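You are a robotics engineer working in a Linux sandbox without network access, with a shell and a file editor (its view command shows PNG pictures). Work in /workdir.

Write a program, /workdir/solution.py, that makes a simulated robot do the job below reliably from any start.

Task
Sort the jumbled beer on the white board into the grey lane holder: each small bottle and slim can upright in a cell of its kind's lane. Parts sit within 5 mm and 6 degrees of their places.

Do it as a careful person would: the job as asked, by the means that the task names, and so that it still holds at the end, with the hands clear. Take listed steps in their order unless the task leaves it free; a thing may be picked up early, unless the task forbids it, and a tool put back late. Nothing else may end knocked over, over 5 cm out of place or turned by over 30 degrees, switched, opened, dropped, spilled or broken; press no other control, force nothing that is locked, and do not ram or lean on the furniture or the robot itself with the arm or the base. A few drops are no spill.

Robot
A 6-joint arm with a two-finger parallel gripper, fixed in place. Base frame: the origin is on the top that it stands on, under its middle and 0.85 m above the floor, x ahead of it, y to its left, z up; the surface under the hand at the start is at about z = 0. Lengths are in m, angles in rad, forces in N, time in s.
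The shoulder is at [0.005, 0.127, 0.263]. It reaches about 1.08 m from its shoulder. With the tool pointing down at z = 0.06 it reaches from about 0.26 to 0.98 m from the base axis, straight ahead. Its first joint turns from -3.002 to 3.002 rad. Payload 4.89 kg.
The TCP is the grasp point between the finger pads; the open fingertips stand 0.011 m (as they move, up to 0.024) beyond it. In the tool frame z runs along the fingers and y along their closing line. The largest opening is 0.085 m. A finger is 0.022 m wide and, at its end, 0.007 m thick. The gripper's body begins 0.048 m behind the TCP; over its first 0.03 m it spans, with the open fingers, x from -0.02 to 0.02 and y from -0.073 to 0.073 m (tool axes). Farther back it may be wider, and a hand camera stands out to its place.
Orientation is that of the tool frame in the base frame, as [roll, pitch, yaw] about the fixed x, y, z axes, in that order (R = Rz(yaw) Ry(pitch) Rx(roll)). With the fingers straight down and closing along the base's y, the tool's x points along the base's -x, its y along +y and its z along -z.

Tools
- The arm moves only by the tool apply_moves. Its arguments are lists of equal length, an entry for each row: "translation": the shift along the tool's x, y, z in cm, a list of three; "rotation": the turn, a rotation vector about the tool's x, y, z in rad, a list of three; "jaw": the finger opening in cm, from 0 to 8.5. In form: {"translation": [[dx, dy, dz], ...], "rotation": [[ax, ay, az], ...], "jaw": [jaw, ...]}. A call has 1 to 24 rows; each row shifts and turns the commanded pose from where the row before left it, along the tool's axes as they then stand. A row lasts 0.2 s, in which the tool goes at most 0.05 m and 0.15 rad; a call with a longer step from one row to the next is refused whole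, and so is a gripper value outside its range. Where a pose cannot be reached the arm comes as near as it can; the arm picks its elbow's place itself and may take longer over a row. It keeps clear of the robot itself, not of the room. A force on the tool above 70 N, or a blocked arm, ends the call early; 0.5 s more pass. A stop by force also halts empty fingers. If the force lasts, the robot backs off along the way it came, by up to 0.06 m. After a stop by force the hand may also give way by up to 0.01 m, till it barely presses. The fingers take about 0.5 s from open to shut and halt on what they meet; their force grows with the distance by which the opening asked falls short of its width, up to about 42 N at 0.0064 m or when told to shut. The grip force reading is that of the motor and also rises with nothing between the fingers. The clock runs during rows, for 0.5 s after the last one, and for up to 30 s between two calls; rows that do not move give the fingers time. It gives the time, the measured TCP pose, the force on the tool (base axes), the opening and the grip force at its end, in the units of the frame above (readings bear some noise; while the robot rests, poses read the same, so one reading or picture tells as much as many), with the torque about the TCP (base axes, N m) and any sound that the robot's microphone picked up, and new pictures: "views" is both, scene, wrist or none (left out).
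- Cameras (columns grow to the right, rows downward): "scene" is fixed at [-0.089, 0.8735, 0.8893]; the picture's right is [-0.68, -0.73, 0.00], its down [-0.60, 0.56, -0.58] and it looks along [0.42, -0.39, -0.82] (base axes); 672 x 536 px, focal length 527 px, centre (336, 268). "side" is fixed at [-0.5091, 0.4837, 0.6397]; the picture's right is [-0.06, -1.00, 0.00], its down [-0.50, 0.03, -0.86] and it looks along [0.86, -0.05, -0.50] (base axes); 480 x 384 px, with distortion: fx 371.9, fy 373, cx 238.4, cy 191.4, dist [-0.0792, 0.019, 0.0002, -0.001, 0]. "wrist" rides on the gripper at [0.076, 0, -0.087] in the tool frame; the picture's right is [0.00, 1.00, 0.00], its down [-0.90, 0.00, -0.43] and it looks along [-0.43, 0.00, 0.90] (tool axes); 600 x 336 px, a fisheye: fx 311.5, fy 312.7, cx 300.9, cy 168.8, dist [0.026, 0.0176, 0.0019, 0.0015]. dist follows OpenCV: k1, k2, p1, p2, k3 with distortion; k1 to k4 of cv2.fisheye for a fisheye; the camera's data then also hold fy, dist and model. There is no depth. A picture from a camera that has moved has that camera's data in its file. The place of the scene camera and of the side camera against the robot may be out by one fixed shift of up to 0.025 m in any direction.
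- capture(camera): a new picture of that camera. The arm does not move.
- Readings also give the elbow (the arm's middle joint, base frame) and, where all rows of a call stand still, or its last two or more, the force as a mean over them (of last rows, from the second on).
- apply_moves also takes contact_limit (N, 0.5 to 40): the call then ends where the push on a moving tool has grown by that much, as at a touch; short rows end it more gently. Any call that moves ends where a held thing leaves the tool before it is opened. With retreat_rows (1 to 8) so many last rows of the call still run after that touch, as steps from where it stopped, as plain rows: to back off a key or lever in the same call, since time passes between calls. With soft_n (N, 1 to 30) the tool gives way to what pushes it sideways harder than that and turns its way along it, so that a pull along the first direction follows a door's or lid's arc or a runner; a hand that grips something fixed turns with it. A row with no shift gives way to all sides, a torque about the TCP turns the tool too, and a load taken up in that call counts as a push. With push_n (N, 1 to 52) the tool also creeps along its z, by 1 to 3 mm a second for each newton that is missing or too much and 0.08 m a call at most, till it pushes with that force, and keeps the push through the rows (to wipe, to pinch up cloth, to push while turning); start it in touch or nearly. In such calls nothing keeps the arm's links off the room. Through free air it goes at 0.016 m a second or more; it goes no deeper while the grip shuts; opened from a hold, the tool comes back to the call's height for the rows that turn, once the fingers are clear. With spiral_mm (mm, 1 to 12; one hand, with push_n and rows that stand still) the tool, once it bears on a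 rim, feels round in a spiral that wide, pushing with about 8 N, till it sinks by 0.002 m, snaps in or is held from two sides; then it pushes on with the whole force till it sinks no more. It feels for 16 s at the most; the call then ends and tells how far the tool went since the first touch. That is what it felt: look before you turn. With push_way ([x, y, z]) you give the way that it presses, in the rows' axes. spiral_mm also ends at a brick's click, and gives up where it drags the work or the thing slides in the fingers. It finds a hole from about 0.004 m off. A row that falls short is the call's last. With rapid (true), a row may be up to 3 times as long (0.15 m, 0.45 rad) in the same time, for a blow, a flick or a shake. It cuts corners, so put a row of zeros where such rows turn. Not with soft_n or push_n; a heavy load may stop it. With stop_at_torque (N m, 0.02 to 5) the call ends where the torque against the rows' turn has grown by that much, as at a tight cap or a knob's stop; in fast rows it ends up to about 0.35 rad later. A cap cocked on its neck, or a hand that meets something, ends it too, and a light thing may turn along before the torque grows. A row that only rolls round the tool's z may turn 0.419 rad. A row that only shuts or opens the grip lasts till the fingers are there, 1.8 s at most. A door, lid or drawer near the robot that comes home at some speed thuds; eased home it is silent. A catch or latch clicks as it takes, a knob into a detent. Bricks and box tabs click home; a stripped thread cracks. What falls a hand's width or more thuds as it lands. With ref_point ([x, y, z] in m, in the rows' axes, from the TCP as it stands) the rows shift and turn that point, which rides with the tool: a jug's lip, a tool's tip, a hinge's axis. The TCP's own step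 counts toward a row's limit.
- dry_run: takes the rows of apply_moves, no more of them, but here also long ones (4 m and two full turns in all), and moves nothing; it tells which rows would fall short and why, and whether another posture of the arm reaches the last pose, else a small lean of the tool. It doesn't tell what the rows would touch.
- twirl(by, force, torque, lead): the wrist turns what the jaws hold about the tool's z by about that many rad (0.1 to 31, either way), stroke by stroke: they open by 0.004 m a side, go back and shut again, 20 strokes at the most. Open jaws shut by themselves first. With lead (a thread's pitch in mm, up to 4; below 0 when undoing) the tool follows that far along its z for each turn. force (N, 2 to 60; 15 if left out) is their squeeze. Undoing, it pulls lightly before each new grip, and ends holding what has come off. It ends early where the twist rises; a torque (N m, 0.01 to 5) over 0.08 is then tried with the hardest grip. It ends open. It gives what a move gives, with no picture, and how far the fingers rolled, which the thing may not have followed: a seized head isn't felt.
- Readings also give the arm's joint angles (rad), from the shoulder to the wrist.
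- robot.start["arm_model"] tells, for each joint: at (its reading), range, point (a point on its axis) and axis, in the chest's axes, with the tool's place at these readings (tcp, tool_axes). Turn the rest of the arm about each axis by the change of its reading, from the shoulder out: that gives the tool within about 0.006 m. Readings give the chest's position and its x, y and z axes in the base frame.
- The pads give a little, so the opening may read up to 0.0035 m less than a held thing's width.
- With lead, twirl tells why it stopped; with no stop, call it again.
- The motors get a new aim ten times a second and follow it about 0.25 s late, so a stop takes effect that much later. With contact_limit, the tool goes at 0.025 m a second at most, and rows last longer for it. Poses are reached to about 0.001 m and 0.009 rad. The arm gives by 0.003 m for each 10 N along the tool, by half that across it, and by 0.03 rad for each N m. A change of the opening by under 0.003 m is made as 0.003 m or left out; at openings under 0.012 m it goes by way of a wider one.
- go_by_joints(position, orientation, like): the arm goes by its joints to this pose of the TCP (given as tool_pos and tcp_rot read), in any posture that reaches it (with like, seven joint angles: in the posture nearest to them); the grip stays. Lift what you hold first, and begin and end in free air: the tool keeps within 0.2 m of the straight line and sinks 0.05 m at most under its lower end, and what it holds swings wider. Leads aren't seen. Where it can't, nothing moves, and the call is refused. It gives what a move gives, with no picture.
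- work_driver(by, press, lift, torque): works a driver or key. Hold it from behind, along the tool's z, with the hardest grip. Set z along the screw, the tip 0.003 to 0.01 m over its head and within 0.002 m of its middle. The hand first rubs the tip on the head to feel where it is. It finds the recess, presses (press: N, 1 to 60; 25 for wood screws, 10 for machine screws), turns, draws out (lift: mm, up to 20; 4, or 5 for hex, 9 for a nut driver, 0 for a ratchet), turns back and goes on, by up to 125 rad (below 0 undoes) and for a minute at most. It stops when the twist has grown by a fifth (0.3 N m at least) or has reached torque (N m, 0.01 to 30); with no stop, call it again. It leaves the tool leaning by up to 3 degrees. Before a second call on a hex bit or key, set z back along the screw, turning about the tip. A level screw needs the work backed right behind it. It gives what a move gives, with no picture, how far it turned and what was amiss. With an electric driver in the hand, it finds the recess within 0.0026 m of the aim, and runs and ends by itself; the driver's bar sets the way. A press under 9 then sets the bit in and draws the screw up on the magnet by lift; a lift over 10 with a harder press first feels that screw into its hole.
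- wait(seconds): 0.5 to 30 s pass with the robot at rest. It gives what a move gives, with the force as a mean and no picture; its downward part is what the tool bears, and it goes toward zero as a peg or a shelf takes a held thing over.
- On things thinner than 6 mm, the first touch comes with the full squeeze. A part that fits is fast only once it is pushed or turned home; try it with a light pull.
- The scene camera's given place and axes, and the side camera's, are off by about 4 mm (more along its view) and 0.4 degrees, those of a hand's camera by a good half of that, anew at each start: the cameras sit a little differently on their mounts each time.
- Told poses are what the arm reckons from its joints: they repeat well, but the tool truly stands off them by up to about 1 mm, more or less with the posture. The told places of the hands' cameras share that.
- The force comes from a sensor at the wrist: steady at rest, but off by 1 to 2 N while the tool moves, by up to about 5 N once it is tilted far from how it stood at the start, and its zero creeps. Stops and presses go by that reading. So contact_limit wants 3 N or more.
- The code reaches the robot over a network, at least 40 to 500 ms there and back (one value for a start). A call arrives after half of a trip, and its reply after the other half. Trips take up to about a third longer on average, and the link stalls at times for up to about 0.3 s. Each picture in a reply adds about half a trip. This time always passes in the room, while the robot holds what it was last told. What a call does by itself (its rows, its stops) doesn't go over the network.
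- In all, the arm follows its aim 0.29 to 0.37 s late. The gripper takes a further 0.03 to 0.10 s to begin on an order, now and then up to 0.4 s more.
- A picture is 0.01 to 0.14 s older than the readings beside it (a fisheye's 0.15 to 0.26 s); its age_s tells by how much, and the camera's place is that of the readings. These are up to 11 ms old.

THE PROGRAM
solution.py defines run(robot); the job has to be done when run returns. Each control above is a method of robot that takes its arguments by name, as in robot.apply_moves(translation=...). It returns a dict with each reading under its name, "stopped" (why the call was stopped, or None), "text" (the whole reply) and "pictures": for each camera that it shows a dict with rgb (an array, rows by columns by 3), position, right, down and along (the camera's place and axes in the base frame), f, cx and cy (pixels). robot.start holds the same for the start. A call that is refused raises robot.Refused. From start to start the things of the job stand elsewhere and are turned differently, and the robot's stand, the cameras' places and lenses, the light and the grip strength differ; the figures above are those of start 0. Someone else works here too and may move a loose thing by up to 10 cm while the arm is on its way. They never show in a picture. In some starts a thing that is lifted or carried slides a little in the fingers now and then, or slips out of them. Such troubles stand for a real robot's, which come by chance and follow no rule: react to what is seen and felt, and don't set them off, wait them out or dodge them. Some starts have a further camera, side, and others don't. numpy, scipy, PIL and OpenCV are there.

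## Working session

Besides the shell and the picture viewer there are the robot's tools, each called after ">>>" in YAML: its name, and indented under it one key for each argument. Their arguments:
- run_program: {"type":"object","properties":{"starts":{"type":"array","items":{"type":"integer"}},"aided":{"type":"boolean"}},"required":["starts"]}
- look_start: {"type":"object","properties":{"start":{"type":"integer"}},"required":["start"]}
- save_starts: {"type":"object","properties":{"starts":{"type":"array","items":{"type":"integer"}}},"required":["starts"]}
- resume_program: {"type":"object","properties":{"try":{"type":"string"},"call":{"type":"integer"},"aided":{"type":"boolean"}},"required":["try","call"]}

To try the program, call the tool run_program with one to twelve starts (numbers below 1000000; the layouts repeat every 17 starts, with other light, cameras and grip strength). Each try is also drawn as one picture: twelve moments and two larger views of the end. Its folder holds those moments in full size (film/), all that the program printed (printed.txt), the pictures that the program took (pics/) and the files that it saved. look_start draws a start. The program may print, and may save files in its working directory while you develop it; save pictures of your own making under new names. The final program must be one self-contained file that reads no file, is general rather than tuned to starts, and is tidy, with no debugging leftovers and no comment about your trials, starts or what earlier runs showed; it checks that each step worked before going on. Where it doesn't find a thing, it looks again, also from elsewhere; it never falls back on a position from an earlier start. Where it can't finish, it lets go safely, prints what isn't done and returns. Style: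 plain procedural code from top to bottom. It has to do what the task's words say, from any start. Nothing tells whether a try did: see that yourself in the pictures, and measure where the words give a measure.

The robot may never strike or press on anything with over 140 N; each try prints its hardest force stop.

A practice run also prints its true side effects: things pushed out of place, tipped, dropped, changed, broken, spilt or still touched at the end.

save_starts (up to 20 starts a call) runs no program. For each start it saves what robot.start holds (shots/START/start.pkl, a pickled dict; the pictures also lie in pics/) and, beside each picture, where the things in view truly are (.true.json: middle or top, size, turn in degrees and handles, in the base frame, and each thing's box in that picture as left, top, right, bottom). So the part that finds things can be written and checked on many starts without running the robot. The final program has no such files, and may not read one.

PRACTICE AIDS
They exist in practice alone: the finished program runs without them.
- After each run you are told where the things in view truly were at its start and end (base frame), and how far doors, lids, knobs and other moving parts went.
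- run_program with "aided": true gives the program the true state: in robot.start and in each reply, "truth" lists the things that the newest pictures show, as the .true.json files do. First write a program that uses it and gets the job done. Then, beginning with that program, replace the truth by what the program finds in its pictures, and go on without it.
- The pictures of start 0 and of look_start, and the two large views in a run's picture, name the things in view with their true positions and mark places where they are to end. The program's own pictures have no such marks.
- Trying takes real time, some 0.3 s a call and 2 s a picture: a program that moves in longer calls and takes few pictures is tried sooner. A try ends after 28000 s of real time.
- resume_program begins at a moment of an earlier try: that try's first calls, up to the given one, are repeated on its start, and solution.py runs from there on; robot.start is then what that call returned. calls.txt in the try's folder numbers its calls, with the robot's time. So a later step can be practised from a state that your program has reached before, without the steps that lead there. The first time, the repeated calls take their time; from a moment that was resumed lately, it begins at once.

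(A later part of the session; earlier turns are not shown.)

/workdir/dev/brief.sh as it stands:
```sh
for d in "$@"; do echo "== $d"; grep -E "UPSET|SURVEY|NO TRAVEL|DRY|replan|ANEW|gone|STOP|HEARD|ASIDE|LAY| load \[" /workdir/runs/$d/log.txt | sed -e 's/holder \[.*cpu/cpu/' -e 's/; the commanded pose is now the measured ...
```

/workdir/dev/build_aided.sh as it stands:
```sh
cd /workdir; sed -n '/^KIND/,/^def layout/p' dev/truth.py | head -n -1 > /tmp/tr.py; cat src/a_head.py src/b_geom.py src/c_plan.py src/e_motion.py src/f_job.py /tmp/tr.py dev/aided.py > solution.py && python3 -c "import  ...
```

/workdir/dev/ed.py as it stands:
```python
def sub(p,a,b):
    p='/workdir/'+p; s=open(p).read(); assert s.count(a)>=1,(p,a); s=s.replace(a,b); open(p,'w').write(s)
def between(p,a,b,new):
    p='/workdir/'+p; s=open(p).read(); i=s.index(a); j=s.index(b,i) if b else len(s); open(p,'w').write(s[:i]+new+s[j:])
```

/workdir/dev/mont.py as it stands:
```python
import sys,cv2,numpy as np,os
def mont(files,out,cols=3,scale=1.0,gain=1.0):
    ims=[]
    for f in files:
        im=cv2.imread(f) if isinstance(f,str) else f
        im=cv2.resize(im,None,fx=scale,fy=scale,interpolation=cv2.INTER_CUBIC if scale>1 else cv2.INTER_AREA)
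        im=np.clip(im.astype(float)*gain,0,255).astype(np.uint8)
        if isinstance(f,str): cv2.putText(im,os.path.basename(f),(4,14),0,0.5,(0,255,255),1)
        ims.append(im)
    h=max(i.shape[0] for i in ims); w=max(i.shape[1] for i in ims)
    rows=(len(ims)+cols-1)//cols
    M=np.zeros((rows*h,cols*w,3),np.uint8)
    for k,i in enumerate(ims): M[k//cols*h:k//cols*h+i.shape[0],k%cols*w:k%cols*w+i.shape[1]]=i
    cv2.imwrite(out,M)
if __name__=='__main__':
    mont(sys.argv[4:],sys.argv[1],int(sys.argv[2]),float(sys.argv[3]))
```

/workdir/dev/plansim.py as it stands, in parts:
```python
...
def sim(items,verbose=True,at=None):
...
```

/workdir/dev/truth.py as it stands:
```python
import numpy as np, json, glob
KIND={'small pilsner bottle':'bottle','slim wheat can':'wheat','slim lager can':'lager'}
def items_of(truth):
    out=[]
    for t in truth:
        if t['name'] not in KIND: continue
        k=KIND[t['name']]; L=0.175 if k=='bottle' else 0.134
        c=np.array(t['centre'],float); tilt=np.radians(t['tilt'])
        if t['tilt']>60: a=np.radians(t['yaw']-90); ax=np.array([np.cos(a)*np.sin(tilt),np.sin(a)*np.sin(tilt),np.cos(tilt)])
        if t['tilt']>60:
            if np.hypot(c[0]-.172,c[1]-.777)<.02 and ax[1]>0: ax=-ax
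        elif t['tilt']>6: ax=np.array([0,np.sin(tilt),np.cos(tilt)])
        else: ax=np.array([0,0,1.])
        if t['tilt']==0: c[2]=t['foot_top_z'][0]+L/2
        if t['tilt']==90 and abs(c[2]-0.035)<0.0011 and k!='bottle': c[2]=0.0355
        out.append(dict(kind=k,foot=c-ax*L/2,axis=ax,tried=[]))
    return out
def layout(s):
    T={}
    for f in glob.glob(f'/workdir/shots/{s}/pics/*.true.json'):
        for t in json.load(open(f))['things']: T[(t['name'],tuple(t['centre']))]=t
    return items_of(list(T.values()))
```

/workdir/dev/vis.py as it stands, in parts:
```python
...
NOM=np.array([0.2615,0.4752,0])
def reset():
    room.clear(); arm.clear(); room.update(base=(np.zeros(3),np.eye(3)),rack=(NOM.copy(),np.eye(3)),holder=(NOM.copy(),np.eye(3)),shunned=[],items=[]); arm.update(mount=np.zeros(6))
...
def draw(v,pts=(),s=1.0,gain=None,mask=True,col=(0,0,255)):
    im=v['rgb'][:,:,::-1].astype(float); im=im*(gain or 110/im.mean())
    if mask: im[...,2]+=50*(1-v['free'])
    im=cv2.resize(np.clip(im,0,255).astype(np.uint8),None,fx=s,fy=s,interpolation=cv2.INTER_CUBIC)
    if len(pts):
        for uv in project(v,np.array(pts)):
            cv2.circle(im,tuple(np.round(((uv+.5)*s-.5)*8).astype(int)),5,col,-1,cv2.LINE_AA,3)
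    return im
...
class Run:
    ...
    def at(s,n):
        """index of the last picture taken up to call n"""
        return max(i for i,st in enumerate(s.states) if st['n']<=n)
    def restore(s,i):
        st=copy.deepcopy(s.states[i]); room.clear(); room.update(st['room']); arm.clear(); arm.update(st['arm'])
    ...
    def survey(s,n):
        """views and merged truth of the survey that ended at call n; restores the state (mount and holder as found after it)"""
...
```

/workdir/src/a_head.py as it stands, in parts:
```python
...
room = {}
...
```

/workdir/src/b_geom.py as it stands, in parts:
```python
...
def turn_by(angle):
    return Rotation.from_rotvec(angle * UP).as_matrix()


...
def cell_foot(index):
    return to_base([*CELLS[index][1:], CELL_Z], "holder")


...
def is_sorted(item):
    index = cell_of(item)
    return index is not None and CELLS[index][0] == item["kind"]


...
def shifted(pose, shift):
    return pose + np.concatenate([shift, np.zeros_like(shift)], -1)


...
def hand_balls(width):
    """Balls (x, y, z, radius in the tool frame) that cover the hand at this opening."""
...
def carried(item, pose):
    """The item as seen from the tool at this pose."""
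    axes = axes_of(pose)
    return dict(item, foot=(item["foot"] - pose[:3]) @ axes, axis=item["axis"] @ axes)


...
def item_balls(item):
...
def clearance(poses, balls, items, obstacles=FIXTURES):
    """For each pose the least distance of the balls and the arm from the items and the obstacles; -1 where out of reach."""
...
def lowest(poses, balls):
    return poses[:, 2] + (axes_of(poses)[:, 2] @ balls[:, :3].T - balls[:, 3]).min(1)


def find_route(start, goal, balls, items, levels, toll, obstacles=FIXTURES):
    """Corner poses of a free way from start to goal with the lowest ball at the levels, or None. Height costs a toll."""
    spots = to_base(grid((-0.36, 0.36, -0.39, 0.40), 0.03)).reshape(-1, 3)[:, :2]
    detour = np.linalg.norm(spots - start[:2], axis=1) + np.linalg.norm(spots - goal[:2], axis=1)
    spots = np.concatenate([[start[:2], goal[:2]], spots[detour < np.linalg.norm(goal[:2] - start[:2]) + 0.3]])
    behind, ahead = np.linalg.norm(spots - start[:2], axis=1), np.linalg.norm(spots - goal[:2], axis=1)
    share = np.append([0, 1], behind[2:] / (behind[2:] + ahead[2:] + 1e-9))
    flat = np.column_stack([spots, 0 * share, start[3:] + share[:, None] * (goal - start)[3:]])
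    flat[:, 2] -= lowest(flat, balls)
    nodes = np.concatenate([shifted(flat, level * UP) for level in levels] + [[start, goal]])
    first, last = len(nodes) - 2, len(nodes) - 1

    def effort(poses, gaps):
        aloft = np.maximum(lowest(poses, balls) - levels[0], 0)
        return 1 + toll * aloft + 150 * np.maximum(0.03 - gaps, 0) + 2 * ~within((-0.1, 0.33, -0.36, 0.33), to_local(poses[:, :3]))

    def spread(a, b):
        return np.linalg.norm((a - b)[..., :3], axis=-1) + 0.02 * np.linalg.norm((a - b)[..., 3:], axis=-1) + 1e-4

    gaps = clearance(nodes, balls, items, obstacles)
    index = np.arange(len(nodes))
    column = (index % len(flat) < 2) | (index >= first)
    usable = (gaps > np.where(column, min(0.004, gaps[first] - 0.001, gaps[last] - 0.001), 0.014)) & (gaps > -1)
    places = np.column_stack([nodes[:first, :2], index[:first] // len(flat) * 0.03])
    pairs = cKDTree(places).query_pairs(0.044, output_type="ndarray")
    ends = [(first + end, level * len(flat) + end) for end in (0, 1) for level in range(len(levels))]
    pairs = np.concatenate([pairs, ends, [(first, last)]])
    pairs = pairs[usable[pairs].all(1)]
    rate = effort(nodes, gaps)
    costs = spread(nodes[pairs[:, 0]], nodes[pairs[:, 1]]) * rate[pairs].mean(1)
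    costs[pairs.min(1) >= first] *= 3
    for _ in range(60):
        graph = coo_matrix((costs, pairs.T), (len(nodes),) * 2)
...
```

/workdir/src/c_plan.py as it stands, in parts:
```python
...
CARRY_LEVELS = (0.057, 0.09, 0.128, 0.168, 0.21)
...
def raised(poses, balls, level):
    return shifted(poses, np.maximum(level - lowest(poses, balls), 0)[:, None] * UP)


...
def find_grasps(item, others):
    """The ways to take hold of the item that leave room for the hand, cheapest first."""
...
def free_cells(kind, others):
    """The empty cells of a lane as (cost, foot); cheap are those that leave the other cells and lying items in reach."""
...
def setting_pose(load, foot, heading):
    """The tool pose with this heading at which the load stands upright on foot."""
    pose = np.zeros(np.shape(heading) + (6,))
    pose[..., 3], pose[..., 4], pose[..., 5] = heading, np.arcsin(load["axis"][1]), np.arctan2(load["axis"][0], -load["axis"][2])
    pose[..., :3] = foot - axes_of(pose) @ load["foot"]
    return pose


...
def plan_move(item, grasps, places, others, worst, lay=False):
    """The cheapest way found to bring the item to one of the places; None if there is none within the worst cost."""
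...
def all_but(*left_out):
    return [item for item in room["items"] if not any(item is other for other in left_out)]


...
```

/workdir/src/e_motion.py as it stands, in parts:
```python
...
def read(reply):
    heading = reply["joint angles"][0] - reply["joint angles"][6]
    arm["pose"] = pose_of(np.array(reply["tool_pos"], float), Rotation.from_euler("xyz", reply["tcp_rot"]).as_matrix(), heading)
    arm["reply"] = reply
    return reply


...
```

```bash
cd /workdir && cat > /tmp/g4.py <<'E'
exec(open('/workdir/dev/vis.py').read())
fc=find_carry
def find_carry(start,goal,load,width,others):
    r=fc(start,goal,load,width,others)
    balls=np.concatenate([hand_balls(width),item_balls(load)])
    col=np.array([raised(goal[None],balls,l)[0] for l in CARRY_LEVELS])
    print('carry',start,goal,bool(r),(clearance(col,balls,others)*1e3).round(1), r and lowest(np.array(r),item_balls(load)).max())
    return r
for name in ('012_start30','012_start31','012_start33'):
    R=Run(name); R.restore(len(R.states)-1)
    it=[i for i in room['items'] if not is_sorted(i)][0]; others=all_but(it)
    print(plan_move(it,find_grasps(it,others),free_cells('lager',others),others,40) is not None)
E
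python3 /tmp/g4.py
```

```text
carry [0.3052 0.1434 0.1312 0.7854 0.     0.1   ] [0.1975 0.3087 0.1352 0.7857 0.     0.1   ] False [    9.7     9.7    10.5 -1000.  -1000. ] None
carry [ 0.3052  0.1434  0.1312 -1.0472  0.      0.1   ] [0.1975 0.3087 0.1352 0.7857 0.     0.1   ] False [    9.7     9.7    10.5 -1000.  -1000. ] None
False
carry [0.3019 0.1429 0.1312 0.7854 0.     0.1   ] [0.1964 0.3092 0.1352 0.7853 0.     0.1   ] False [    8.9     8.9     9.7 -1000.  -1000. ] None
carry [ 0.3019  0.1429  0.1312 -1.0472  0.      0.1   ] [0.1964 0.3092 0.1352 0.7853 0.     0.1   ] False [    8.9     8.9     9.7 -1000.  -1000. ] None
carry [0.3019 0.1429 0.1304 0.5236 0.     0.2   ] [ 0.1964  0.3092  0.1344 -0.7855  0.      0.2   ] False [    8.9     8.9 -1000.  -1000.  -1000. ] None
carry [ 0.3019  0.1429  0.1304 -1.8326  0.     -0.2   ] [ 0.1964  0.3092  0.1344  2.3561  0.     -0.2   ] False [    8.9     8.9 -1000.  -1000.  -1000. ] None
carry [ 0.3019  0.1429  0.1304 -2.8798  0.     -0.2   ] [ 0.1964  0.3092  0.1344  2.3561  0.     -0.2   ] False [    8.9     8.9 -1000.  -1000.  -1000. ] None
False
carry [0.3019 0.1435 0.1312 0.7854 0.     0.1   ] [0.1969 0.31   0.1352 0.7859 0.     0.1   ] False [    9.6     9.6    10.3 -1000.  -1000. ] None
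carry [ 0.3019  0.1435  0.1312 -1.0472  0.      0.1   ] [0.1969 0.31   0.1352 0.7859 0.     0.1   ] False [    9.6     9.6    10.3 -1000.  -1000. ] None
carry [0.3019 0.1435 0.1304 0.5236 0.     0.2   ] [ 0.1969  0.31    0.1344 -0.7849  0.      0.2   ] False [    9.6     9.6 -1000.  -1000.  -1000. ] None
carry [ 0.3019  0.1435  0.1304 -1.8326  0.     -0.2   ] [ 0.1969  0.31    0.1344  2.3567  0.     -0.2   ] False [    9.6     9.6 -1000.  -1000.  -1000. ] None
carry [ 0.3019  0.1435  0.1304 -2.8798  0.     -0.2   ] [ 0.1969  0.31    0.1344  2.3567  0.     -0.2   ] False [    9.6     9.6 -1000.  -1000.  -1000. ] None
False
```

```bash
cd /workdir && cat dev/plansim.py dev/truth.py; cat > /tmp/g5.py <<'E'
exec(open('/workdir/dev/vis.py').read())
R=Run('012_start30'); R.restore(len(R.states)-1)
it=[i for i in room['items'] if not is_sorted(i)][0]; others=all_but(it)
g=[g for g in find_grasps(it,others) if abs(g['pitch']-.1)<.01][0]
load=carried(it,g['pose']); balls=np.concatenate([hand_balls(.053),item_balls(load)])
goal=setting_pose(load,cell_foot(0),.785)
for lev in CARRY_LEVELS[:2]:
    top=raised(goal[None],balls,lev)[0]
    for dx in np.arange(.09,-.061,-.01):
        P=np.array([shifted(top,np.array([dx,dy,0])) for dy in np.arange(.03,-.121,-.01)])
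        print('%5.2f'%dx,' '.join('  x' if c<-.5 else '%3d'%(c*1e3) for c in clearance(P,balls,others)))
    print()
E
python3 /tmp/g5.py
```

```text
exec(open('/workdir/dev/vis.py').read())
def over(pose, back):
    corner = backed_off(pose, back, 0.1)
    top = raised(corner[None], hand_balls(OPEN), 0.205)[0]
    return [corner, top] if top[2] > corner[2] else [raised(pose[None], hand_balls(OPEN), 0.205)[0]]
def sim(items,verbose=True,at=None):
    reset(); room['items']=items
    gmin=1; n=0; T=time.time(); worst=0; high=[]; notravel=0; at=np.array([.33,.476,.35,0,0,.35])
    while True:
        t=time.time(); plan=plan_next()
        if not plan: break
        it=plan['item']; g=plan['grasp']; s=plan['setting']; load=carried(it,g['pose'])
        balls=np.concatenate([hand_balls(g['width']),item_balls(load)])
        lv=lowest(np.array(plan['carry']),balls); others=[o for o in items if o is not it]
        r=find_travel(at,over(g['pose'],g['back'])[-1]); notravel+=r is None; at=over(s['pose'],UP)[-1]
        g1=shaft_clearance(g['pose'][None],g['back'],g['opening'],others)[0]; g2=shaft_clearance(s['pose'][None],UP,g['width']+.011,others)[0]
        if verbose: print(f"{it['kind']:6} {along(it,.5)[:2].round(3)} lean{lean(it):.1f} h{g['pose'][3]:5.2f} r{g['pose'][4]:5.2f} p{g['pose'][5]:5.2f} H{g['height']:.3f} gap{g1*1e3:3.0f} -> {s['foot'][:2].round(3)} h{s['pose'][3]:5.2f} p{s['pose'][5]:5.2f} gap{g2*1e3:3.0f} cost{plan['cost']:4.1f} n{len(lv)} lev{lv.max():.3f} tr{r and len(r)} {'ASIDE'*bool(plan.get('aside'))}{'LAY'*plan['lay']} {time.time()-t:.1f}s")
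        new=placed(load,s['pose']); it.update(foot=new['foot'],axis=new['axis'],stood=not plan['lay'],aside=plan.get('aside')); n+=1; worst=max(worst,plan['cost']); gmin=min(gmin,g1,g2)
        if lv.max()>0.07: high.append(round(float(lv.max()),2))
        if n>40: break
    left=[(i['kind'],along(i,.5)) for i in items if not is_sorted(i)]
    print(len(items),'items',n,'moves left',left,'worst',round(worst,1),'high',high,"gmin",round(gmin*1e3,1),'notravel',notravel,round(time.time()-T),'s',flush=True)
if __name__=='__main__':
    for s in sys.argv[2:]: sim(layout(int(s)),sys.argv[1]=='v')
import numpy as np, json, glob
KIND={'small pilsner bottle':'bottle','slim wheat can':'wheat','slim lager can':'lager'}
def items_of(truth):
    out=[]
    for t in truth:
        if t['name'] not in KIND: continue
        k=KIND[t['name']]; L=0.175 if k=='bottle' else 0.134
        c=np.array(t['centre'],float); tilt=np.radians(t['tilt'])
        if t['tilt']>60: a=np.radians(t['yaw']-90); ax=np.array([np.cos(a)*np.sin(tilt),np.sin(a)*np.sin(tilt),np.cos(tilt)])
        if t['tilt']>60:
            if np.hypot(c[0]-.172,c[1]-.777)<.02 and ax[1]>0: ax=-ax
        elif t['tilt']>6: ax=np.array([0,np.sin(tilt),np.cos(tilt)])
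        else: ax=np.array([0,0,1.])
        if t['tilt']==0: c[2]=t['foot_top_z'][0]+L/2
        if t['tilt']==90 and abs(c[2]-0.035)<0.0011 and k!='bottle': c[2]=0.0355
        out.append(dict(kind=k,foot=c-ax*L/2,axis=ax,tried=[]))
    return out
def layout(s):
    T={}
    for f in glob.glob(f'/workdir/shots/{s}/pics/*.true.json'):
        for t in json.load(open(f))['things']: T[(t['name'],tuple(t['centre']))]=t
    return items_of(list(T.values()))
 0.09 -13 -19 -24 -25 -23 -18 -11  -3   4  13  20  29  36  44  47  47
 0.08 -19 -27 -33 -35 -32 -25 -17  -8   0  10  20  28  36  44  47  47
 0.07 -23 -32 -41 -45 -39 -30 -21 -11  -1   8  18  28  36  44  47  47
 0.06 -23 -33 -43 -50 -41 -31 -21 -11  -1   8  17  27  36  44  47  47
 0.05 -21 -30 -37 -40 -36 -28 -19 -10   0   9  19  28  36  44  47  47
 0.04 -16 -23 -28 -30 -27 -22 -14  -6   2  12  21  30  36  44  47  47
 0.03  -9 -15 -19 -20 -18 -14  -7   0   7  16  25  30  36  44  47  47
 0.02 -14  -6  -9 -10  -8  -5   0   6  13  21  25  30  36  44  47  44
 0.01 -18  -8   0   0   0   3   8  13  19  23  25  30  36  44  47  40
 0.00 -19  -9   0   9  10  13  13  13  14  19  24  29  36  44  47  37
-0.01 -17  -7   1  11  11  11  11  11  12  15   x   x  32  41  45  36
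-0.02 -13  -4   4  11  11  11  11  11   x   x   x   x   x  39  43  36
-0.03  -7   0   9  10  10  10  10   x   x   x   x   x   x   x  42  36
-0.04   0   7  10  10  10  10  10   x   x   x   x   x   x   x   x  36
-0.05   8  10  10  10  10  10   x   x   x   x   x   x   x   x   x   x
-0.06  11  11  11  11  11   x   x   x   x   x   x   x   x   x   x   x

 0.09 -13 -19 -24 -25 -23 -18 -11  -3   4  13  23  32  41  51  61  70
 0.08 -19 -27 -33 -35 -32 -25 -17  -8   0  10  20  29  39  49  59  69
 0.07 -23 -32 -41 -45 -39 -30 -21 -11  -1   8  18  28  38  48  58  68
 0.06 -23 -33 -43 -50 -41 -31 -21 -11  -1   8  17  27  37  47  57  67
 0.05 -21 -30 -37 -40 -36 -28 -19 -10   0   9  19  28  38  48  58  62
 0.04 -16 -23 -28 -30 -27 -22 -14  -6   2  12  21  31  40  50  60  55
 0.03  -9 -15 -19 -20 -18 -14  -7   0   7  16  25  34  43  53  57  49
 0.02 -14  -6  -9 -10  -8  -5   0   6  13  21  29  38  47  56  53  44
 0.01 -18  -8   0   0   0   3   8  13  20  27  35  43  52  59  49  40
 0.00 -19  -9   0   9  10  13  16   x   x   x   x   x  57  57  47  37
-0.01 -17  -7   1  11  20  22   x   x   x   x   x   x   x  56  46  36
-0.02 -13  -4   4  14  23   x   x   x   x   x   x   x   x   x  46  36
-0.03  -7   0   9  17  26   x   x   x   x   x   x   x   x   x   x  36
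-0.04   0   7  14  22   x   x   x   x   x   x   x   x   x   x   x   x
-0.05   8  14  21   x   x   x   x   x   x   x   x   x   x   x   x   x
-0.06  16  22  28   x   x   x   x   x   x   x   x   x   x   x   x   x
```

```bash
cd /workdir && cat > /tmp/e2.py <<'E'
import sys; sys.path.insert(0,'/workdir/dev')
from ed import *
sub('src/b_geom.py','''    spots = np.concatenate([[start[:2], goal[:2]], spots[detour < np.linalg.norm(goal[:2] - start[:2]) + 0.3]])
''','''    ring = np.array([[np.cos(t), np.sin(t)] for t in np.arange(12) * np.pi / 6])
    rings = [end[:2] + radius * ring for end in (start, goal) for radius in (0.02, 0.04)]
    spots = np.concatenate([[start[:2], goal[:2]], *rings, spots[detour < np.linalg.norm(goal[:2] - start[:2]) + 0.3]])
''')
sub('src/b_geom.py','''    index = np.arange(len(nodes))
    column = (index % len(flat) < 2) | (index >= first)
    usable = (gaps > np.where(column, min(0.004, gaps[first] - 0.001, gaps[last] - 0.001), 0.014)) & (gaps > -1)
    places = np.column_stack([nodes[:first, :2], index[:first] // len(flat) * 0.03])
''','''    from_ends = np.append(np.tile(np.minimum(behind, ahead), len(levels)), [0, 0])
    usable = (gaps > np.interp(from_ends, [0, 0.06], [min(0.005, gaps[first], gaps[last]) - 0.001, 0.014])) & (gaps > -1)
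    places = np.column_stack([nodes[:first, :2], np.arange(first) // len(flat) * 0.03])
''')
sub('dev/plansim.py','''    reset(); room['items']=items
''','''    reset(); room['items']=items
    if at is not None:
        T=turn_by(at[2]); o=NOM+[at[0],at[1],0]; room['rack']=room['holder']=(o,T)
        for i in items: i['foot']=o+T@(i['foot']-NOM); i['axis']=T@i['axis']
        print(at,end=' ')
''')
sub('dev/plansim.py','''    for s in sys.argv[2:]: sim(layout(int(s)),sys.argv[1]=='v')''','''    for s in sys.argv[2:]:
        n,*o=s.split(','); print(n,end=' '); sim(layout(int(n)),sys.argv[1]=='v',np.array(o,float)*[1e-3,1e-3,np.pi/180] if o else None)''')
E
python3 /tmp/e2.py; python3 /tmp/g4.py; (OMP_NUM_THREADS=1 python3 dev/plansim.py q 13,0,-1,0 14,-1,0,0 16,-1,0,0 0,-4,-4,0 1,-10,-10,0 2,-20,0,0 3,0,-20,0 4,-20,-20,0 5,0,0,3 > /tmp/o1.txt 2>&1 & OMP_NUM_THREADS=1 python3 dev/plansim.py q 6,0,0,-3 7,10,10,0 8,20,0,0 9,0,20,0 10,20,20,0 11,-5,-5,-2 12,-5,5,2 13,-30,-30,0 > /tmp/o2.txt 2>&1; wait; cat /tmp/o1.txt /tmp/o2.txt | cut -c1-240)
```

```text
carry [0.3052 0.1434 0.1312 0.7854 0.     0.1   ] [0.1975 0.3087 0.1352 0.7857 0.     0.1   ] True [    9.7     9.7    10.5 -1000.  -1000. ] 0.056999999999999995
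True
carry [0.3019 0.1429 0.1312 0.7854 0.     0.1   ] [0.1964 0.3092 0.1352 0.7853 0.     0.1   ] True [    8.9     8.9     9.7 -1000.  -1000. ] 0.056999999999999995
True
carry [0.3019 0.1435 0.1312 0.7854 0.     0.1   ] [0.1969 0.31   0.1352 0.7859 0.     0.1   ] True [    9.6     9.6    10.3 -1000.  -1000. ] 0.056999999999999995
True
13 [ 0.    -0.001  0.   ] 16 items 22 moves left [] worst 3.3 high [0.09] gmin 5.4 notravel 0 47 s
14 [-0.001  0.     0.   ] 16 items 22 moves left [] worst 3.4 high [0.09, 0.09] gmin 5.4 notravel 0 38 s
16 [-0.001  0.     0.   ] 16 items 22 moves left [] worst 3.4 high [0.09, 0.09] gmin 5.4 notravel 0 39 s
0 [-0.004 -0.004  0.   ] 16 items 22 moves left [] worst 3.5 high [0.09, 0.09, 0.09] gmin 5.0 notravel 0 39 s
1 [-0.01 -0.01  0.  ] 16 items 22 moves left [] worst 3.6 high [0.09, 0.09] gmin 5.0 notravel 0 31 s
2 [-0.02  0.    0.  ] 16 items 22 moves left [] worst 3.7 high [0.09, 0.09, 0.09] gmin 5.0 notravel 0 28 s
3 [ 0.   -0.02  0.  ] 16 items 23 moves left [] worst 5.9 high [0.09, 0.09, 0.09, 0.09] gmin 5.4 notravel 0 23 s
4 [-0.02 -0.02  0.  ] 16 items 22 moves left [] worst 4.2 high [0.09, 0.09, 0.09] gmin 3.4 notravel 0 26 s
5 [0.     0.     0.0524] 16 items 22 moves left [] worst 3.1 high [0.09, 0.09] gmin 6.0 notravel 0 46 s
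6 [ 0.      0.     -0.0524] 16 items 22 moves left [] worst 3.9 high [0.09, 0.09, 0.09, 0.09, 0.09] gmin 7.6 notravel 0 15 s
7 [0.01 0.01 0.  ] 16 items 23 moves left [] worst 3.9 high [0.09, 0.09, 0.09] gmin 6.0 notravel 0 47 s
8 [0.02 0.   0.  ] 16 items 22 moves left [] worst 3.3 high [0.09, 0.09] gmin 6.0 notravel 0 35 s
9 [0.   0.02 0.  ] 16 items 22 moves left [] worst 3.8 high [0.09, 0.09] gmin 6.0 notravel 0 25 s
10 [0.02 0.02 0.  ] 16 items 23 moves left [] worst 8.1 high [0.09, 0.09, 0.09] gmin 4.9 notravel 0 36 s
11 [-0.005  -0.005  -0.0349] 16 items 22 moves left [] worst 4.0 high [0.09, 0.09] gmin 5.1 notravel 0 16 s
12 [-0.005   0.005   0.0349] 16 items 23 moves left [] worst 7.6 high [0.09, 0.09, 0.09] gmin 5.4 notravel 0 44 s
13 [-0.03 -0.03  0.  ] 16 items 22 moves left [('lager', array([0.275 , 0.1142, 0.076 ]))] worst 5.8 high [0.09] gmin 5.7 notravel 0 22 s
```

```bash
cd /workdir && cat > dev/moved.py <<'E'
import pickle,sys,glob,numpy as np
for d in sorted(glob.glob('/workdir/runs/01[0-9]_start*')) if len(sys.argv)<2 else ['/workdir/runs/'+a for a in sys.argv[1:]]:
    try: rec=pickle.load(open(d+'/rec.pkl','rb'))
    except FileNotFoundError: continue
    seen={}; out=[]
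    for r in rec:
        T=r['reply'].get('truth') or []
        if 'tool_pos' in r['reply']: tp=np.array(r['reply']['tool_pos'])
        for t in T:
            k=(t['name'],tuple(np.round(t['centre'],3)))
            if k in seen: continue
            c=np.array(t['centre'])
            near=[q for q in seen if q[0]==t['name'] and np.linalg.norm(np.array(q[1])-c)<.006]
            seen[k]=r['n']
            if not near and r['n']>35 and np.linalg.norm(c-tp)>.13: out.append(f"#{r['n']} {t['name']} {t['centre']} tilt {t['tilt']}")
    print(d.split('/')[-1],out)
E
python3 dev/moved.py | cut -c1-600; bash dev/brief.sh 012_start30 012_start32 012_start40 012_start39
```

```text
010_start0 []
010_start10 ['#457 slim wheat can [0.175, 0.441, 0.065] tilt 62', '#459 slim wheat can [0.293, 0.45, 0.062] tilt 65', '#862 slim wheat can [0.213, 0.493, 0.054] tilt 75']
010_start3 []
010_start7 []
011_start10 []
011_start18 []
011_start19 []
011_start21 []
011_start25 []
011_start29 []
012_start30 []
012_start31 []
012_start32 []
012_start33 []
012_start39 []
012_start40 ['#559 slim wheat can [0.391, 0.406, 0.055] tilt 70', '#559 slim wheat can [0.315, 0.49, 0.078] tilt 42', '#560 slim wheat can [0.316, 0.508, 0.054] tilt 79', '#632 slim wheat can [0.415, 0.384, 0.048] tilt 78', '#632 slim lager can [0.319, 0.365, 0.082] tilt 6']
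012_start43 []
012_start46 []
== 012_start30
47.4 #33 SURVEY 16 sorted 0 cpu 17
172.6 #90   load [1.9 0.6 8.1] w 0.0528 err [ 4.4 -0.7 -2.5] tilt 2/0 
194.1 #99   take: replan
412.6 #222   load [1.2 0.4 3.5] w 0.0525 err [-0.5 -1.6  1. ] tilt 1/0 
574.5 #310 UPSET in check_room a wheat is not where it was [ 0.1979  0.5065  0.2163  1.5706  0.0086 -0.001 ] 0.0641
608.8 #340 SURVEY 16 sorted 8 cpu 19
759.2 #405   load [-2.1 -0.  -1.9] w 0.0528 err [-0.2  0.1  1.5] tilt 0/0 
1025.3 #565 SURVEY 16 sorted 15 cpu 16
left: -0.2 0.3 -1.8 0.9 0.1 -0.1 0.5 0.8 1.3 0.2 0.6 0.3 0.6 0.8 0.0 2.0 0.0 0.2 0.1 0.3 0.4 0.4 
== 012_start32
49.6 #33 SURVEY 16 sorted 0 cpu 16
224.4 #112   load [0.  0.  3.7] w 0.0527 err [-0.8 -0.2 -1.3] tilt 1/1 
277.0 #136   load [2.3 0.1 4.5] w 0.0527 err [-0.8 -1.1  0.4] tilt 2/3 
350.4 #174   load [-3.7 -0.  -0.7] w 0.0292 err [-0.4  0.7  0. ] tilt 1/0 
363.2 #178   load [ 4.1  0.1 -0.3] w 0.0292 err [-1.4 -0.8  0.4] tilt 0/0 
594.3 #303   load [-1.9 -0.2 -5.8] w 0.053 err [-0.7 -5.4  3.7] tilt 1/1 
601.0 #306   load [-0.1  1.5  6.2] w 0.053 err [-1.1  0.5  0.7] tilt 0/0 
756.6 #387   load [-3.3  0.  -2.9] w 0.0527 err [-0.6  0.6  3.7] tilt 0/0 
763.2 #390   load [-0.  -0.8  2. ] w 0.0527 err [-1.3  2.3  2.6] tilt 3/0 
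858.0 #445   STOP stopped in row 10: the held thing left the tool
860.4 #445 UPSET in carry stopped in row 10: the held thing left the tool [ 0.3445  0.1271  0.2298 -1.0486 -0.0036  0.    ] 0.0
895.6 #475 SURVEY 16 sorted 13 cpu 18
974.8 #509   STOP stopped in row 10: the held thing left the tool
977.6 #509 UPSET in carry stopped in row 10: the held thing left the tool [ 0.2608  0.7385  0.1808 -1.3076  0.0036 -0.    ] 0.0153
1015.3 #540 SURVEY 16 sorted 14 cpu 17
1197.2 #635 SURVEY 16 sorted 15 cpu 18
1250.6 #653   load [-0.3  0.  -1.4] w 0.053 err [0.3 0.3 0.8] tilt 0/0 
1296.4 #688 SURVEY 16 sorted 16 cpu 15
left: -0.2 0.1 -1.3 -1.0 0.5 0.5 0.9 0.0 0.5 0.5 -0.0 0.3 3.5 1.3 -0.0 1.1 3.9 0.1 0.1 0.3 -0.1 0.3 0.5 1.3 
== 012_start40
61.6 #33 SURVEY 16 sorted 0 cpu 19
136.8 #53   load [-4.6 -1.7  2.7] w 0.0528 err [4.  0.1 2. ] tilt 0/0 
222.6 #92   STOP stopped in row 10: the held thing left the tool
226.2 #92 UPSET in carry stopped in row 10: the held thing left the tool [ 0.4322  0.4787  0.104   1.6639 -0.0016  0.208 ] 0.0
277.3 #123 SURVEY 16 sorted 1 cpu 20
361.8 #145   load [ 3.  -0.  -1.7] w 0.0528 err [-0.2 -0.1  3.5] tilt 0/0 
548.0 #226   load [ 3.3 -0.2  7.6] w 0.0528 err [ 4.4 -2.1  0.3] tilt 2/0 
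628.2 #263   load [-4.   0.3 -0.5] w 0.0293 err [0.5 0.  0.9] tilt 2/0 
638.9 #266   load [ 3.1  0.2 -0. ] w 0.0293 err [-0.  -1.8  0.6] tilt 1/1 
651.3 #271 UPSET in check_room a wheat is not where it was [ 0.1986  0.5778  0.2175  1.3056 -0.0086  0.005 ] 0.0404
698.4 #301 SURVEY 16 sorted 5 cpu 18
797.0 #337   load [ 0.  -0.  -1.8] w 0.0528 err [ 0.5 -0.6  1.8] tilt 0/0 
1070.8 #459   load [-0.   0.   4.9] w 0.0528 err [ 0.4 -0.4 -1.6] tilt 0/0 
1103.5 #476   load [-0.   0.1 19.3] w 0.0289 err [ 0.8 -0.7  0.1] tilt 0/0 
1103.5 #476   ANEW (array([0.2629, 0.64  ]), array([-0.79, -0.  , -0.  ]), np.float64(0.2))
1279.4 #559   STOP stopped in row 13: the held thing left the tool
1283.6 #559 UPSET in carry stopped in row 13: the held thing left the tool [ 0.4339  0.4409  0.1784  0.7829 -0.0035 -0.199 ] 0.0
1405.4 #619 SURVEY 15 sorted 14 cpu 66
1405.4 #619      gone wheat [0.325  0.4421 0.08  ] [0. 0. 1.]
1405.4 #619 PLAN wheat [0.2634 0.506  0.08  ] lean 0.00 g [2.36 0.   0.  ] -> [0.4408 0.383 ] [ 2.35  0.   -0.  ] cost 5.6  ASIDE cpu 2
1470.1 #637 UPSET in set_down the wheat won't go down [ 0.4407  0.3831  0.1834  2.3546 -0.0006  0.    ] 0.0528
1470.1 #638   ANEW (array([0.4408, 0.383 ]), array([ 2.35,  0.  , -0.  ]), np.float64(0.8))
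1475.1 #642   load [4.6 1.5 5.9] w 0.0528 err [ 24.  -27.3 -16.8] tilt 1/41 
1481.9 #646 UPSET in set_down the wheat won't go down [0.4376 0.3882 0.1855 2.3596 0.0036 0.01  ] 0.0528
1481.9 #647   ANEW (array([0.4408, 0.383 ]), array([ 2.35, -0.  ,  0.01]), np.float64(0.8))
1494.4 #655 UPSET in set_down the wheat won't go down [ 0.437   0.3879  0.1834  2.3486 -0.0006  0.021 ] 0.0528
1494.4 #656   ANEW (array([0.4408, 0.383 ]), array([ 2.35, -0.  ,  0.01]), np.float64(0.8))
1601.2 #700 UPSET in set_down the wheat won't go down [ 0.4408  0.3847  0.1669  2.3496 -0.0016  0.011 ] 0.0528
1661.0 #734 SURVEY 16 sorted 13 cpu 18
1661.0 #734      gone wheat [0.4444 0.3795 0.076 ] [0. 0. 1.]
1730.4 #754   load [ 1.7 -0.4  3. ] w 0.0528 err [ 1.  -0.9  1.1] tilt 0/0 
1957.9 #843   load [-2.2 -0.  -0.7] w 0.0524 err [0.7 2.7 0.2] tilt 0/1 
2005.6 #863   STOP stopped in row 6: the held thing left the tool
2008.4 #863 UPSET in carry stopped in row 6: the held thing left the tool [ 0.4194  0.4172  0.1803  2.3546 -0.0004  0.002 ] 0.0
2061.8 #895 SURVEY 16 sorted 15 cpu 15
2166.8 #945 SURVEY 16 sorted 16 cpu 16
left: 1.7 0.6 3.0 -0.3 -0.9 0.5 0.9 0.4 0.6 0.5 2.4 0.2 -0.2 0.8 0.5 0.6 -1.8 0.3 -0.1 0.4 0.5 43.0 40.1 37.4 28.6 -13.6 -12.7 -12.4 -14.0 -13.9 -12.7 -12.4 -13.9 -12.8 -13.7 1.5 0.7 1.9 -0.1 -0.2 0.2 
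== 012_start39
56.0 #33 SURVEY 16 sorted 0 cpu 17
123.1 #54   load [-2.2  0.  -2. ] w 0.0529 err [-1.5 -1.2  1.4] tilt 0/0 
197.8 #91   load [-0.5  0.7  1. ] w 0.0529 err [-0.5 -0.4  2.2] tilt 88/90 
279.0 #130   load [-7.7  1.1 -1.4] w 0.0532 err [0.5 7.  0.2] tilt 93/90 
279.0 #130   ANEW (array([0.1845, 0.7753]), array([ 3.66, -0.  ,  1.33]), np.float64(0.7))
296.4 #135   load [ 3.1 -0.2  9.9] w 0.0532 err [ 4.2  2.  -7.3] tilt 4/3 
650.0 #302   load [-1.5 -1.2  1.9] w 0.0529 err [ 0.6  2.  -0.2] tilt 1/0 
743.7 #347 UPSET in check_room the holder has moved [ 0.3243  0.31    0.2168  2.3566  0.0036 -0.003 ] 0.0647
788.6 #378 SURVEY 16 sorted 10 cpu 18
1110.4 #523 UPSET in check_room the holder has moved [ 0.325   0.4438  0.2181  2.3599  0.0016 -0.201 ] 0.0647
1155.7 #554 SURVEY 16 sorted 16 cpu 19
left: 1.2 0.5 0.3 0.4 -8.0 0.6 0.2 -1.3 0.3 0.2 0.4 1.1 0.3 1.0 0.1 -0.4 1.1 0.1 0.1 0.2 -0.1 0.3 
```

```bash
cd /workdir && sed -n '/#540/,/#760/p' runs/012_start40/log.txt | head -0; awk '$2>="#540" && $2<="#760" && length($2)==4' runs/012_start40/log.txt | cut -c1-175 | head -90; cat > /tmp/g6.py <<'E'
exec(open('/workdir/dev/vis.py').read())
R=Run('012_start40'); V,T=R.survey(619)
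for t in T:
    if t['tilt']>2: print(t)
ims=[draw(v,(),0.87) for v in V[:18]]
ims+=[0*ims[0]]*(18-len(ims))
cv2.imwrite('/tmp/a.png',np.vstack([np.hstack(ims[k:k+3]) for k in range(0,18,3)]))
E
python3 /tmp/g6.py
```

```text
1245.5 #541   load same w 0.0528 err [-0.   0.4  0.4] tilt 0/0 
1252.9 #543   feel False left 0.5 [0.4, -0.2, -3.1] [0.02, 0.04, 0.03]
1258.1 #546   item 1 moved 2.3 like 0.185 94 err [ 0.8 -2.2  0. ] tilt 0/0 
1258.1 #546 PLAN wheat [0.5679 0.2755 0.067 ] lean 0.00 g [ 0.79  0.   -0.2 ] -> [0.3266 0.5058] [ 0.78  0.   -0.2 ] cost 4.6   cpu 0
1264.0 #550   item 1 moved 1.2 like 0.190 98 err [ 0.8 -2.4  0. ] tilt 0/0 
1269.8 #553   item 1 moved 0.5 like 0.172 100 err [ 0.3 -2.3  0. ] tilt 0/0 
1269.8 #553   item 2 moved 0.2 like 0.194 198 err [ 0.5 -2.3  0. ] tilt 0/0 
1275.5 #556   took bias [0.6 0.  0.2] err [-0.1 -1.6  0.2] tilt 0/1 
1279.4 #558   load same w 0.0528 err [-0.4 -1.2 -0.2] tilt 0/1 
1279.4 #559   STOP stopped in row 13: the held thing left the tool; the commanded pose is now the measured one
1283.6 #559 UPSET in carry stopped in row 13: the held thing left the tool; the commanded pose is now the measured one [ 0.4339  0.4409  0.1784  0.7829 -0.0035 -0.199 ] 0.0
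1405.4 #619 SURVEY 15 sorted 14 holder [0.2625 0.4744] -0.0024 mount [-0.4 -0.7  1.2 -0.7  0.5  0.1] cpu 66
1405.4 #619      new wheat [0.318  0.5061 0.0563] [-0.    0.98  0.18] sc 0.180 err [ 2.  -1.9  2.3] tilt 80/79 
1405.4 #619      gone wheat [0.325  0.4421 0.08  ] [0. 0. 1.]
1405.4 #619 PLAN wheat [0.2634 0.506  0.08  ] lean 0.00 g [2.36 0.   0.  ] -> [0.4408 0.383 ] [ 2.35  0.   -0.  ] cost 5.6  ASIDE cpu 2
1441.9 #623   item 1 moved 1.6 like 0.180 87 err [ 2.9 -1.5  0. ] tilt 0/0 
1447.0 #626   item 1 moved 0.5 like 0.189 90 err [ 2.7 -1.   0. ] tilt 0/0 
1447.0 #626   item 2 moved 0.1 like 0.201 178 err [ 2.7 -1.2  0. ] tilt 0/0 
1453.0 #629   took bias [ 0.1  0.4 -2.3] err [ 3.  -1.9  0.3] tilt 0/1 
1456.6 #631   load same w 0.0532 err [ 2.7 -1.5  0.3] tilt 0/0 
1463.1 #633   load same w 0.0528 err [ 19.2 -20.7  -9. ] tilt 0/38 
1467.6 #635   feel False left 43.0 [0.3, -0.1, -3.1] [0.07, -0.08, -0.02]
1467.6 #636   load same w 0.0528 err [ 21.9 -22.3 -11. ] tilt 1/42 
1470.1 #637 UPSET in set_down the wheat won't go down [ 0.4407  0.3831  0.1834  2.3546 -0.0006  0.    ] 0.0528
1470.1 #638   load same w 0.0528 err [ 21.8 -21.8 -11.3] tilt 0/41 
1470.1 #638   ANEW (array([0.4408, 0.383 ]), array([ 2.35,  0.  , -0.  ]), np.float64(0.8))
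1472.8 #640   load same w 0.0528 err [ 21.8 -21.6 -11.2] tilt 0/41 
1475.1 #642   load [4.6 1.5 5.9] w 0.0528 err [ 24.  -27.3 -16.8] tilt 1/41 
1479.4 #644   feel False left 40.1 [0.5, -0.2, -3.4] [-0.03, 0.01, 0.01]
1479.4 #645   load same w 0.0528 err [ 25.5 -27.2 -16.9] tilt 0/43 
1481.9 #646 UPSET in set_down the wheat won't go down [0.4376 0.3882 0.1855 2.3596 0.0036 0.01  ] 0.0528
1481.9 #647   load same w 0.0528 err [ 24.8 -27.1 -17.1] tilt 0/43 
1481.9 #647   ANEW (array([0.4408, 0.383 ]), array([ 2.35, -0.  ,  0.01]), np.float64(0.8))
1484.6 #649   load same w 0.0528 err [ 25.2 -27.  -17.6] tilt 0/43 
1487.0 #651   load same w 0.0528 err [ 25.  -27.3 -17.1] tilt 1/42 
1491.8 #653   feel False left 37.4 [1.1, 0.1, -3.6] [-0.06, 0.09, 0.02]
1491.8 #654   load same w 0.0528 err [ 25.4 -28.5 -17.6] tilt 0/44 
1494.4 #655 UPSET in set_down the wheat won't go down [ 0.437   0.3879  0.1834  2.3486 -0.0006  0.021 ] 0.0528
1494.4 #656   load same w 0.0528 err [ 25.8 -28.7 -18.1] tilt 0/44 
1494.4 #656   ANEW (array([0.4408, 0.383 ]), array([ 2.35, -0.  ,  0.01]), np.float64(0.8))
1497.0 #658   load same w 0.0528 err [ 26.  -28.4 -17. ] tilt 0/44 
1499.4 #660   load same w 0.0528 err [ 25.8 -27.8 -17.7] tilt 0/44 
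1504.9 #662   feel False left 28.6 [1.0, 0.3, -3.4] [-0.01, 0.04, -0.01]
1504.9 #663   load same w 0.0528 err [ 26.9 -29.7 -20.4] tilt 1/49 
1507.5 #665   load same w 0.0528 err [ 27.3 -29.4 -20.1] tilt 0/48 
1515.1 #667   feel True left -13.6 [0.5, 0.4, -2.5] [-0.01, -0.01, 0.0]
1518.4 #669   load same w 0.0528 err [ 28.8 -31.6 -23.2] tilt 1/54 
1525.5 #671   feel True left -12.7 [0.7, 0.1, -3.0] [-0.06, 0.03, 0.02]
1528.6 #673   load same w 0.0528 err [ 28.7 -31.1 -23.2] tilt 0/55 
1535.6 #675   feel True left -12.4 [0.6, -0.3, -3.4] [-0.01, 0.0, 0.02]
1538.7 #677   load same w 0.0528 err [ 28.8 -31.2 -23.5] tilt 0/55 
1545.8 #679   feel True left -14.0 [1.1, 0.9, -1.9] [-0.04, 0.05, -0.01]
1549.1 #681   load same w 0.0528 err [ 29.3 -30.5 -23. ] tilt 0/55 
1556.5 #683   feel True left -13.9 [0.9, 0.5, -3.5] [-0.12, 0.05, 0.02]
1559.8 #685   load same w 0.0528 err [ 28.8 -31.2 -23.1] tilt 0/54 
1566.9 #687   feel True left -12.7 [0.8, 0.6, -2.7] [-0.04, 0.01, -0.01]
1570.0 #689   load same w 0.0528 err [ 29.2 -30.5 -22.7] tilt 0/54 
1577.2 #691   feel True left -12.4 [0.9, -0.1, -3.1] [-0.05, 0.06, 0.01]
1580.3 #693   load same w 0.0528 err [ 28.7 -31.1 -22.9] tilt 0/54 
1587.4 #695   feel True left -13.9 [1.2, 0.1, -3.5] [-0.06, 0.09, 0.01]
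1590.7 #697   load same w 0.0528 err [ 29.1 -31.  -22.7] tilt 0/54 
1597.9 #699   feel True left -12.8 [0.8, -0.1, -3.2] [-0.03, 0.05, 0.01]
1601.2 #700 UPSET in set_down the wheat won't go down [ 0.4408  0.3847  0.1669  2.3496 -0.0016  0.011 ] 0.0528
1604.9 #701   feel True left -13.7 [0.7, -0.2, -2.9] [-0.02, 0.02, 0.01]
1661.0 #734 SURVEY 16 sorted 13 holder [0.2625 0.4744] -0.0024 mount [-0.4 -0.7  1.2 -0.7  0.5  0.1] cpu 18
1661.0 #734      new wheat [0.4192 0.3381 0.0494] [-0.97  0.15  0.2 ] sc 0.149 err [ 2.2 -1.9  2.4] tilt 79/78 
1661.0 #734      new wheat [0.4473 0.4086 0.0474] [ 0.77 -0.61  0.19] sc 0.131 err [ 1.3 -1.4  1.4] tilt 79/80 
1661.0 #734      gone wheat [0.4444 0.3795 0.076 ] [0. 0. 1.]
1661.0 #734 PLAN wheat [0.3177 0.5057 0.0563] lean 1.39 g [-1.54 -0.2  -0.12] -> [0.2467 0.7584] [-0.26  0.    1.27] cost 3.3   cpu 1
1698.0 #741   item 1 moved 4.1 like 0.206 106 err [ 1.6 -0.2  4.8] tilt 79/79 
1706.7 #745   item 1 moved 3.0 like 0.238 113 err [ 0.6 -0.6  3. ] tilt 80/79 
1706.7 #745   item 2 moved 0.4 like 0.235 220 err [ 0.9 -0.6  3.2] tilt 79/79 
1713.4 #748   took bias [0. 0. 0.] err [0.9 0.6 2.9] tilt 80/79 
1716.8 #750   load same w 0.0528 err [0.6 0.5 2.8] tilt 80/79 
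1730.4 #754   load [ 1.7 -0.4  3. ] w 0.0528 err [ 1.  -0.9  1.1] tilt 0/0 
1738.3 #756   feel False left 1.5 [-0.4, -1.3, -1.9] [0.06, 0.31, -0.13]
1744.7 #758 PLAN wheat [0.2465 0.7584 0.076 ] lean 0.00 g [-0.79  0.   -0.  ] -> [0.2626 0.506 ] [-0.79  0.   -0.  ] cost 1.4   cpu 1
{'name': 'slim wheat can', 'centre': [0.392, 0.405, 0.056], 'size': [0.053, 0.053, 0.134], 'yaw': 131.0, 'tilt': 69, 'foot_top_z': [0.002, 0.109]}
{'name': 'slim wheat can', 'centre': [0.316, 0.508, 0.054], 'size': [0.053, 0.053, 0.134], 'yaw': 166.0, 'tilt': 79, 'foot_top_z': [0.005, 0.103]}
```

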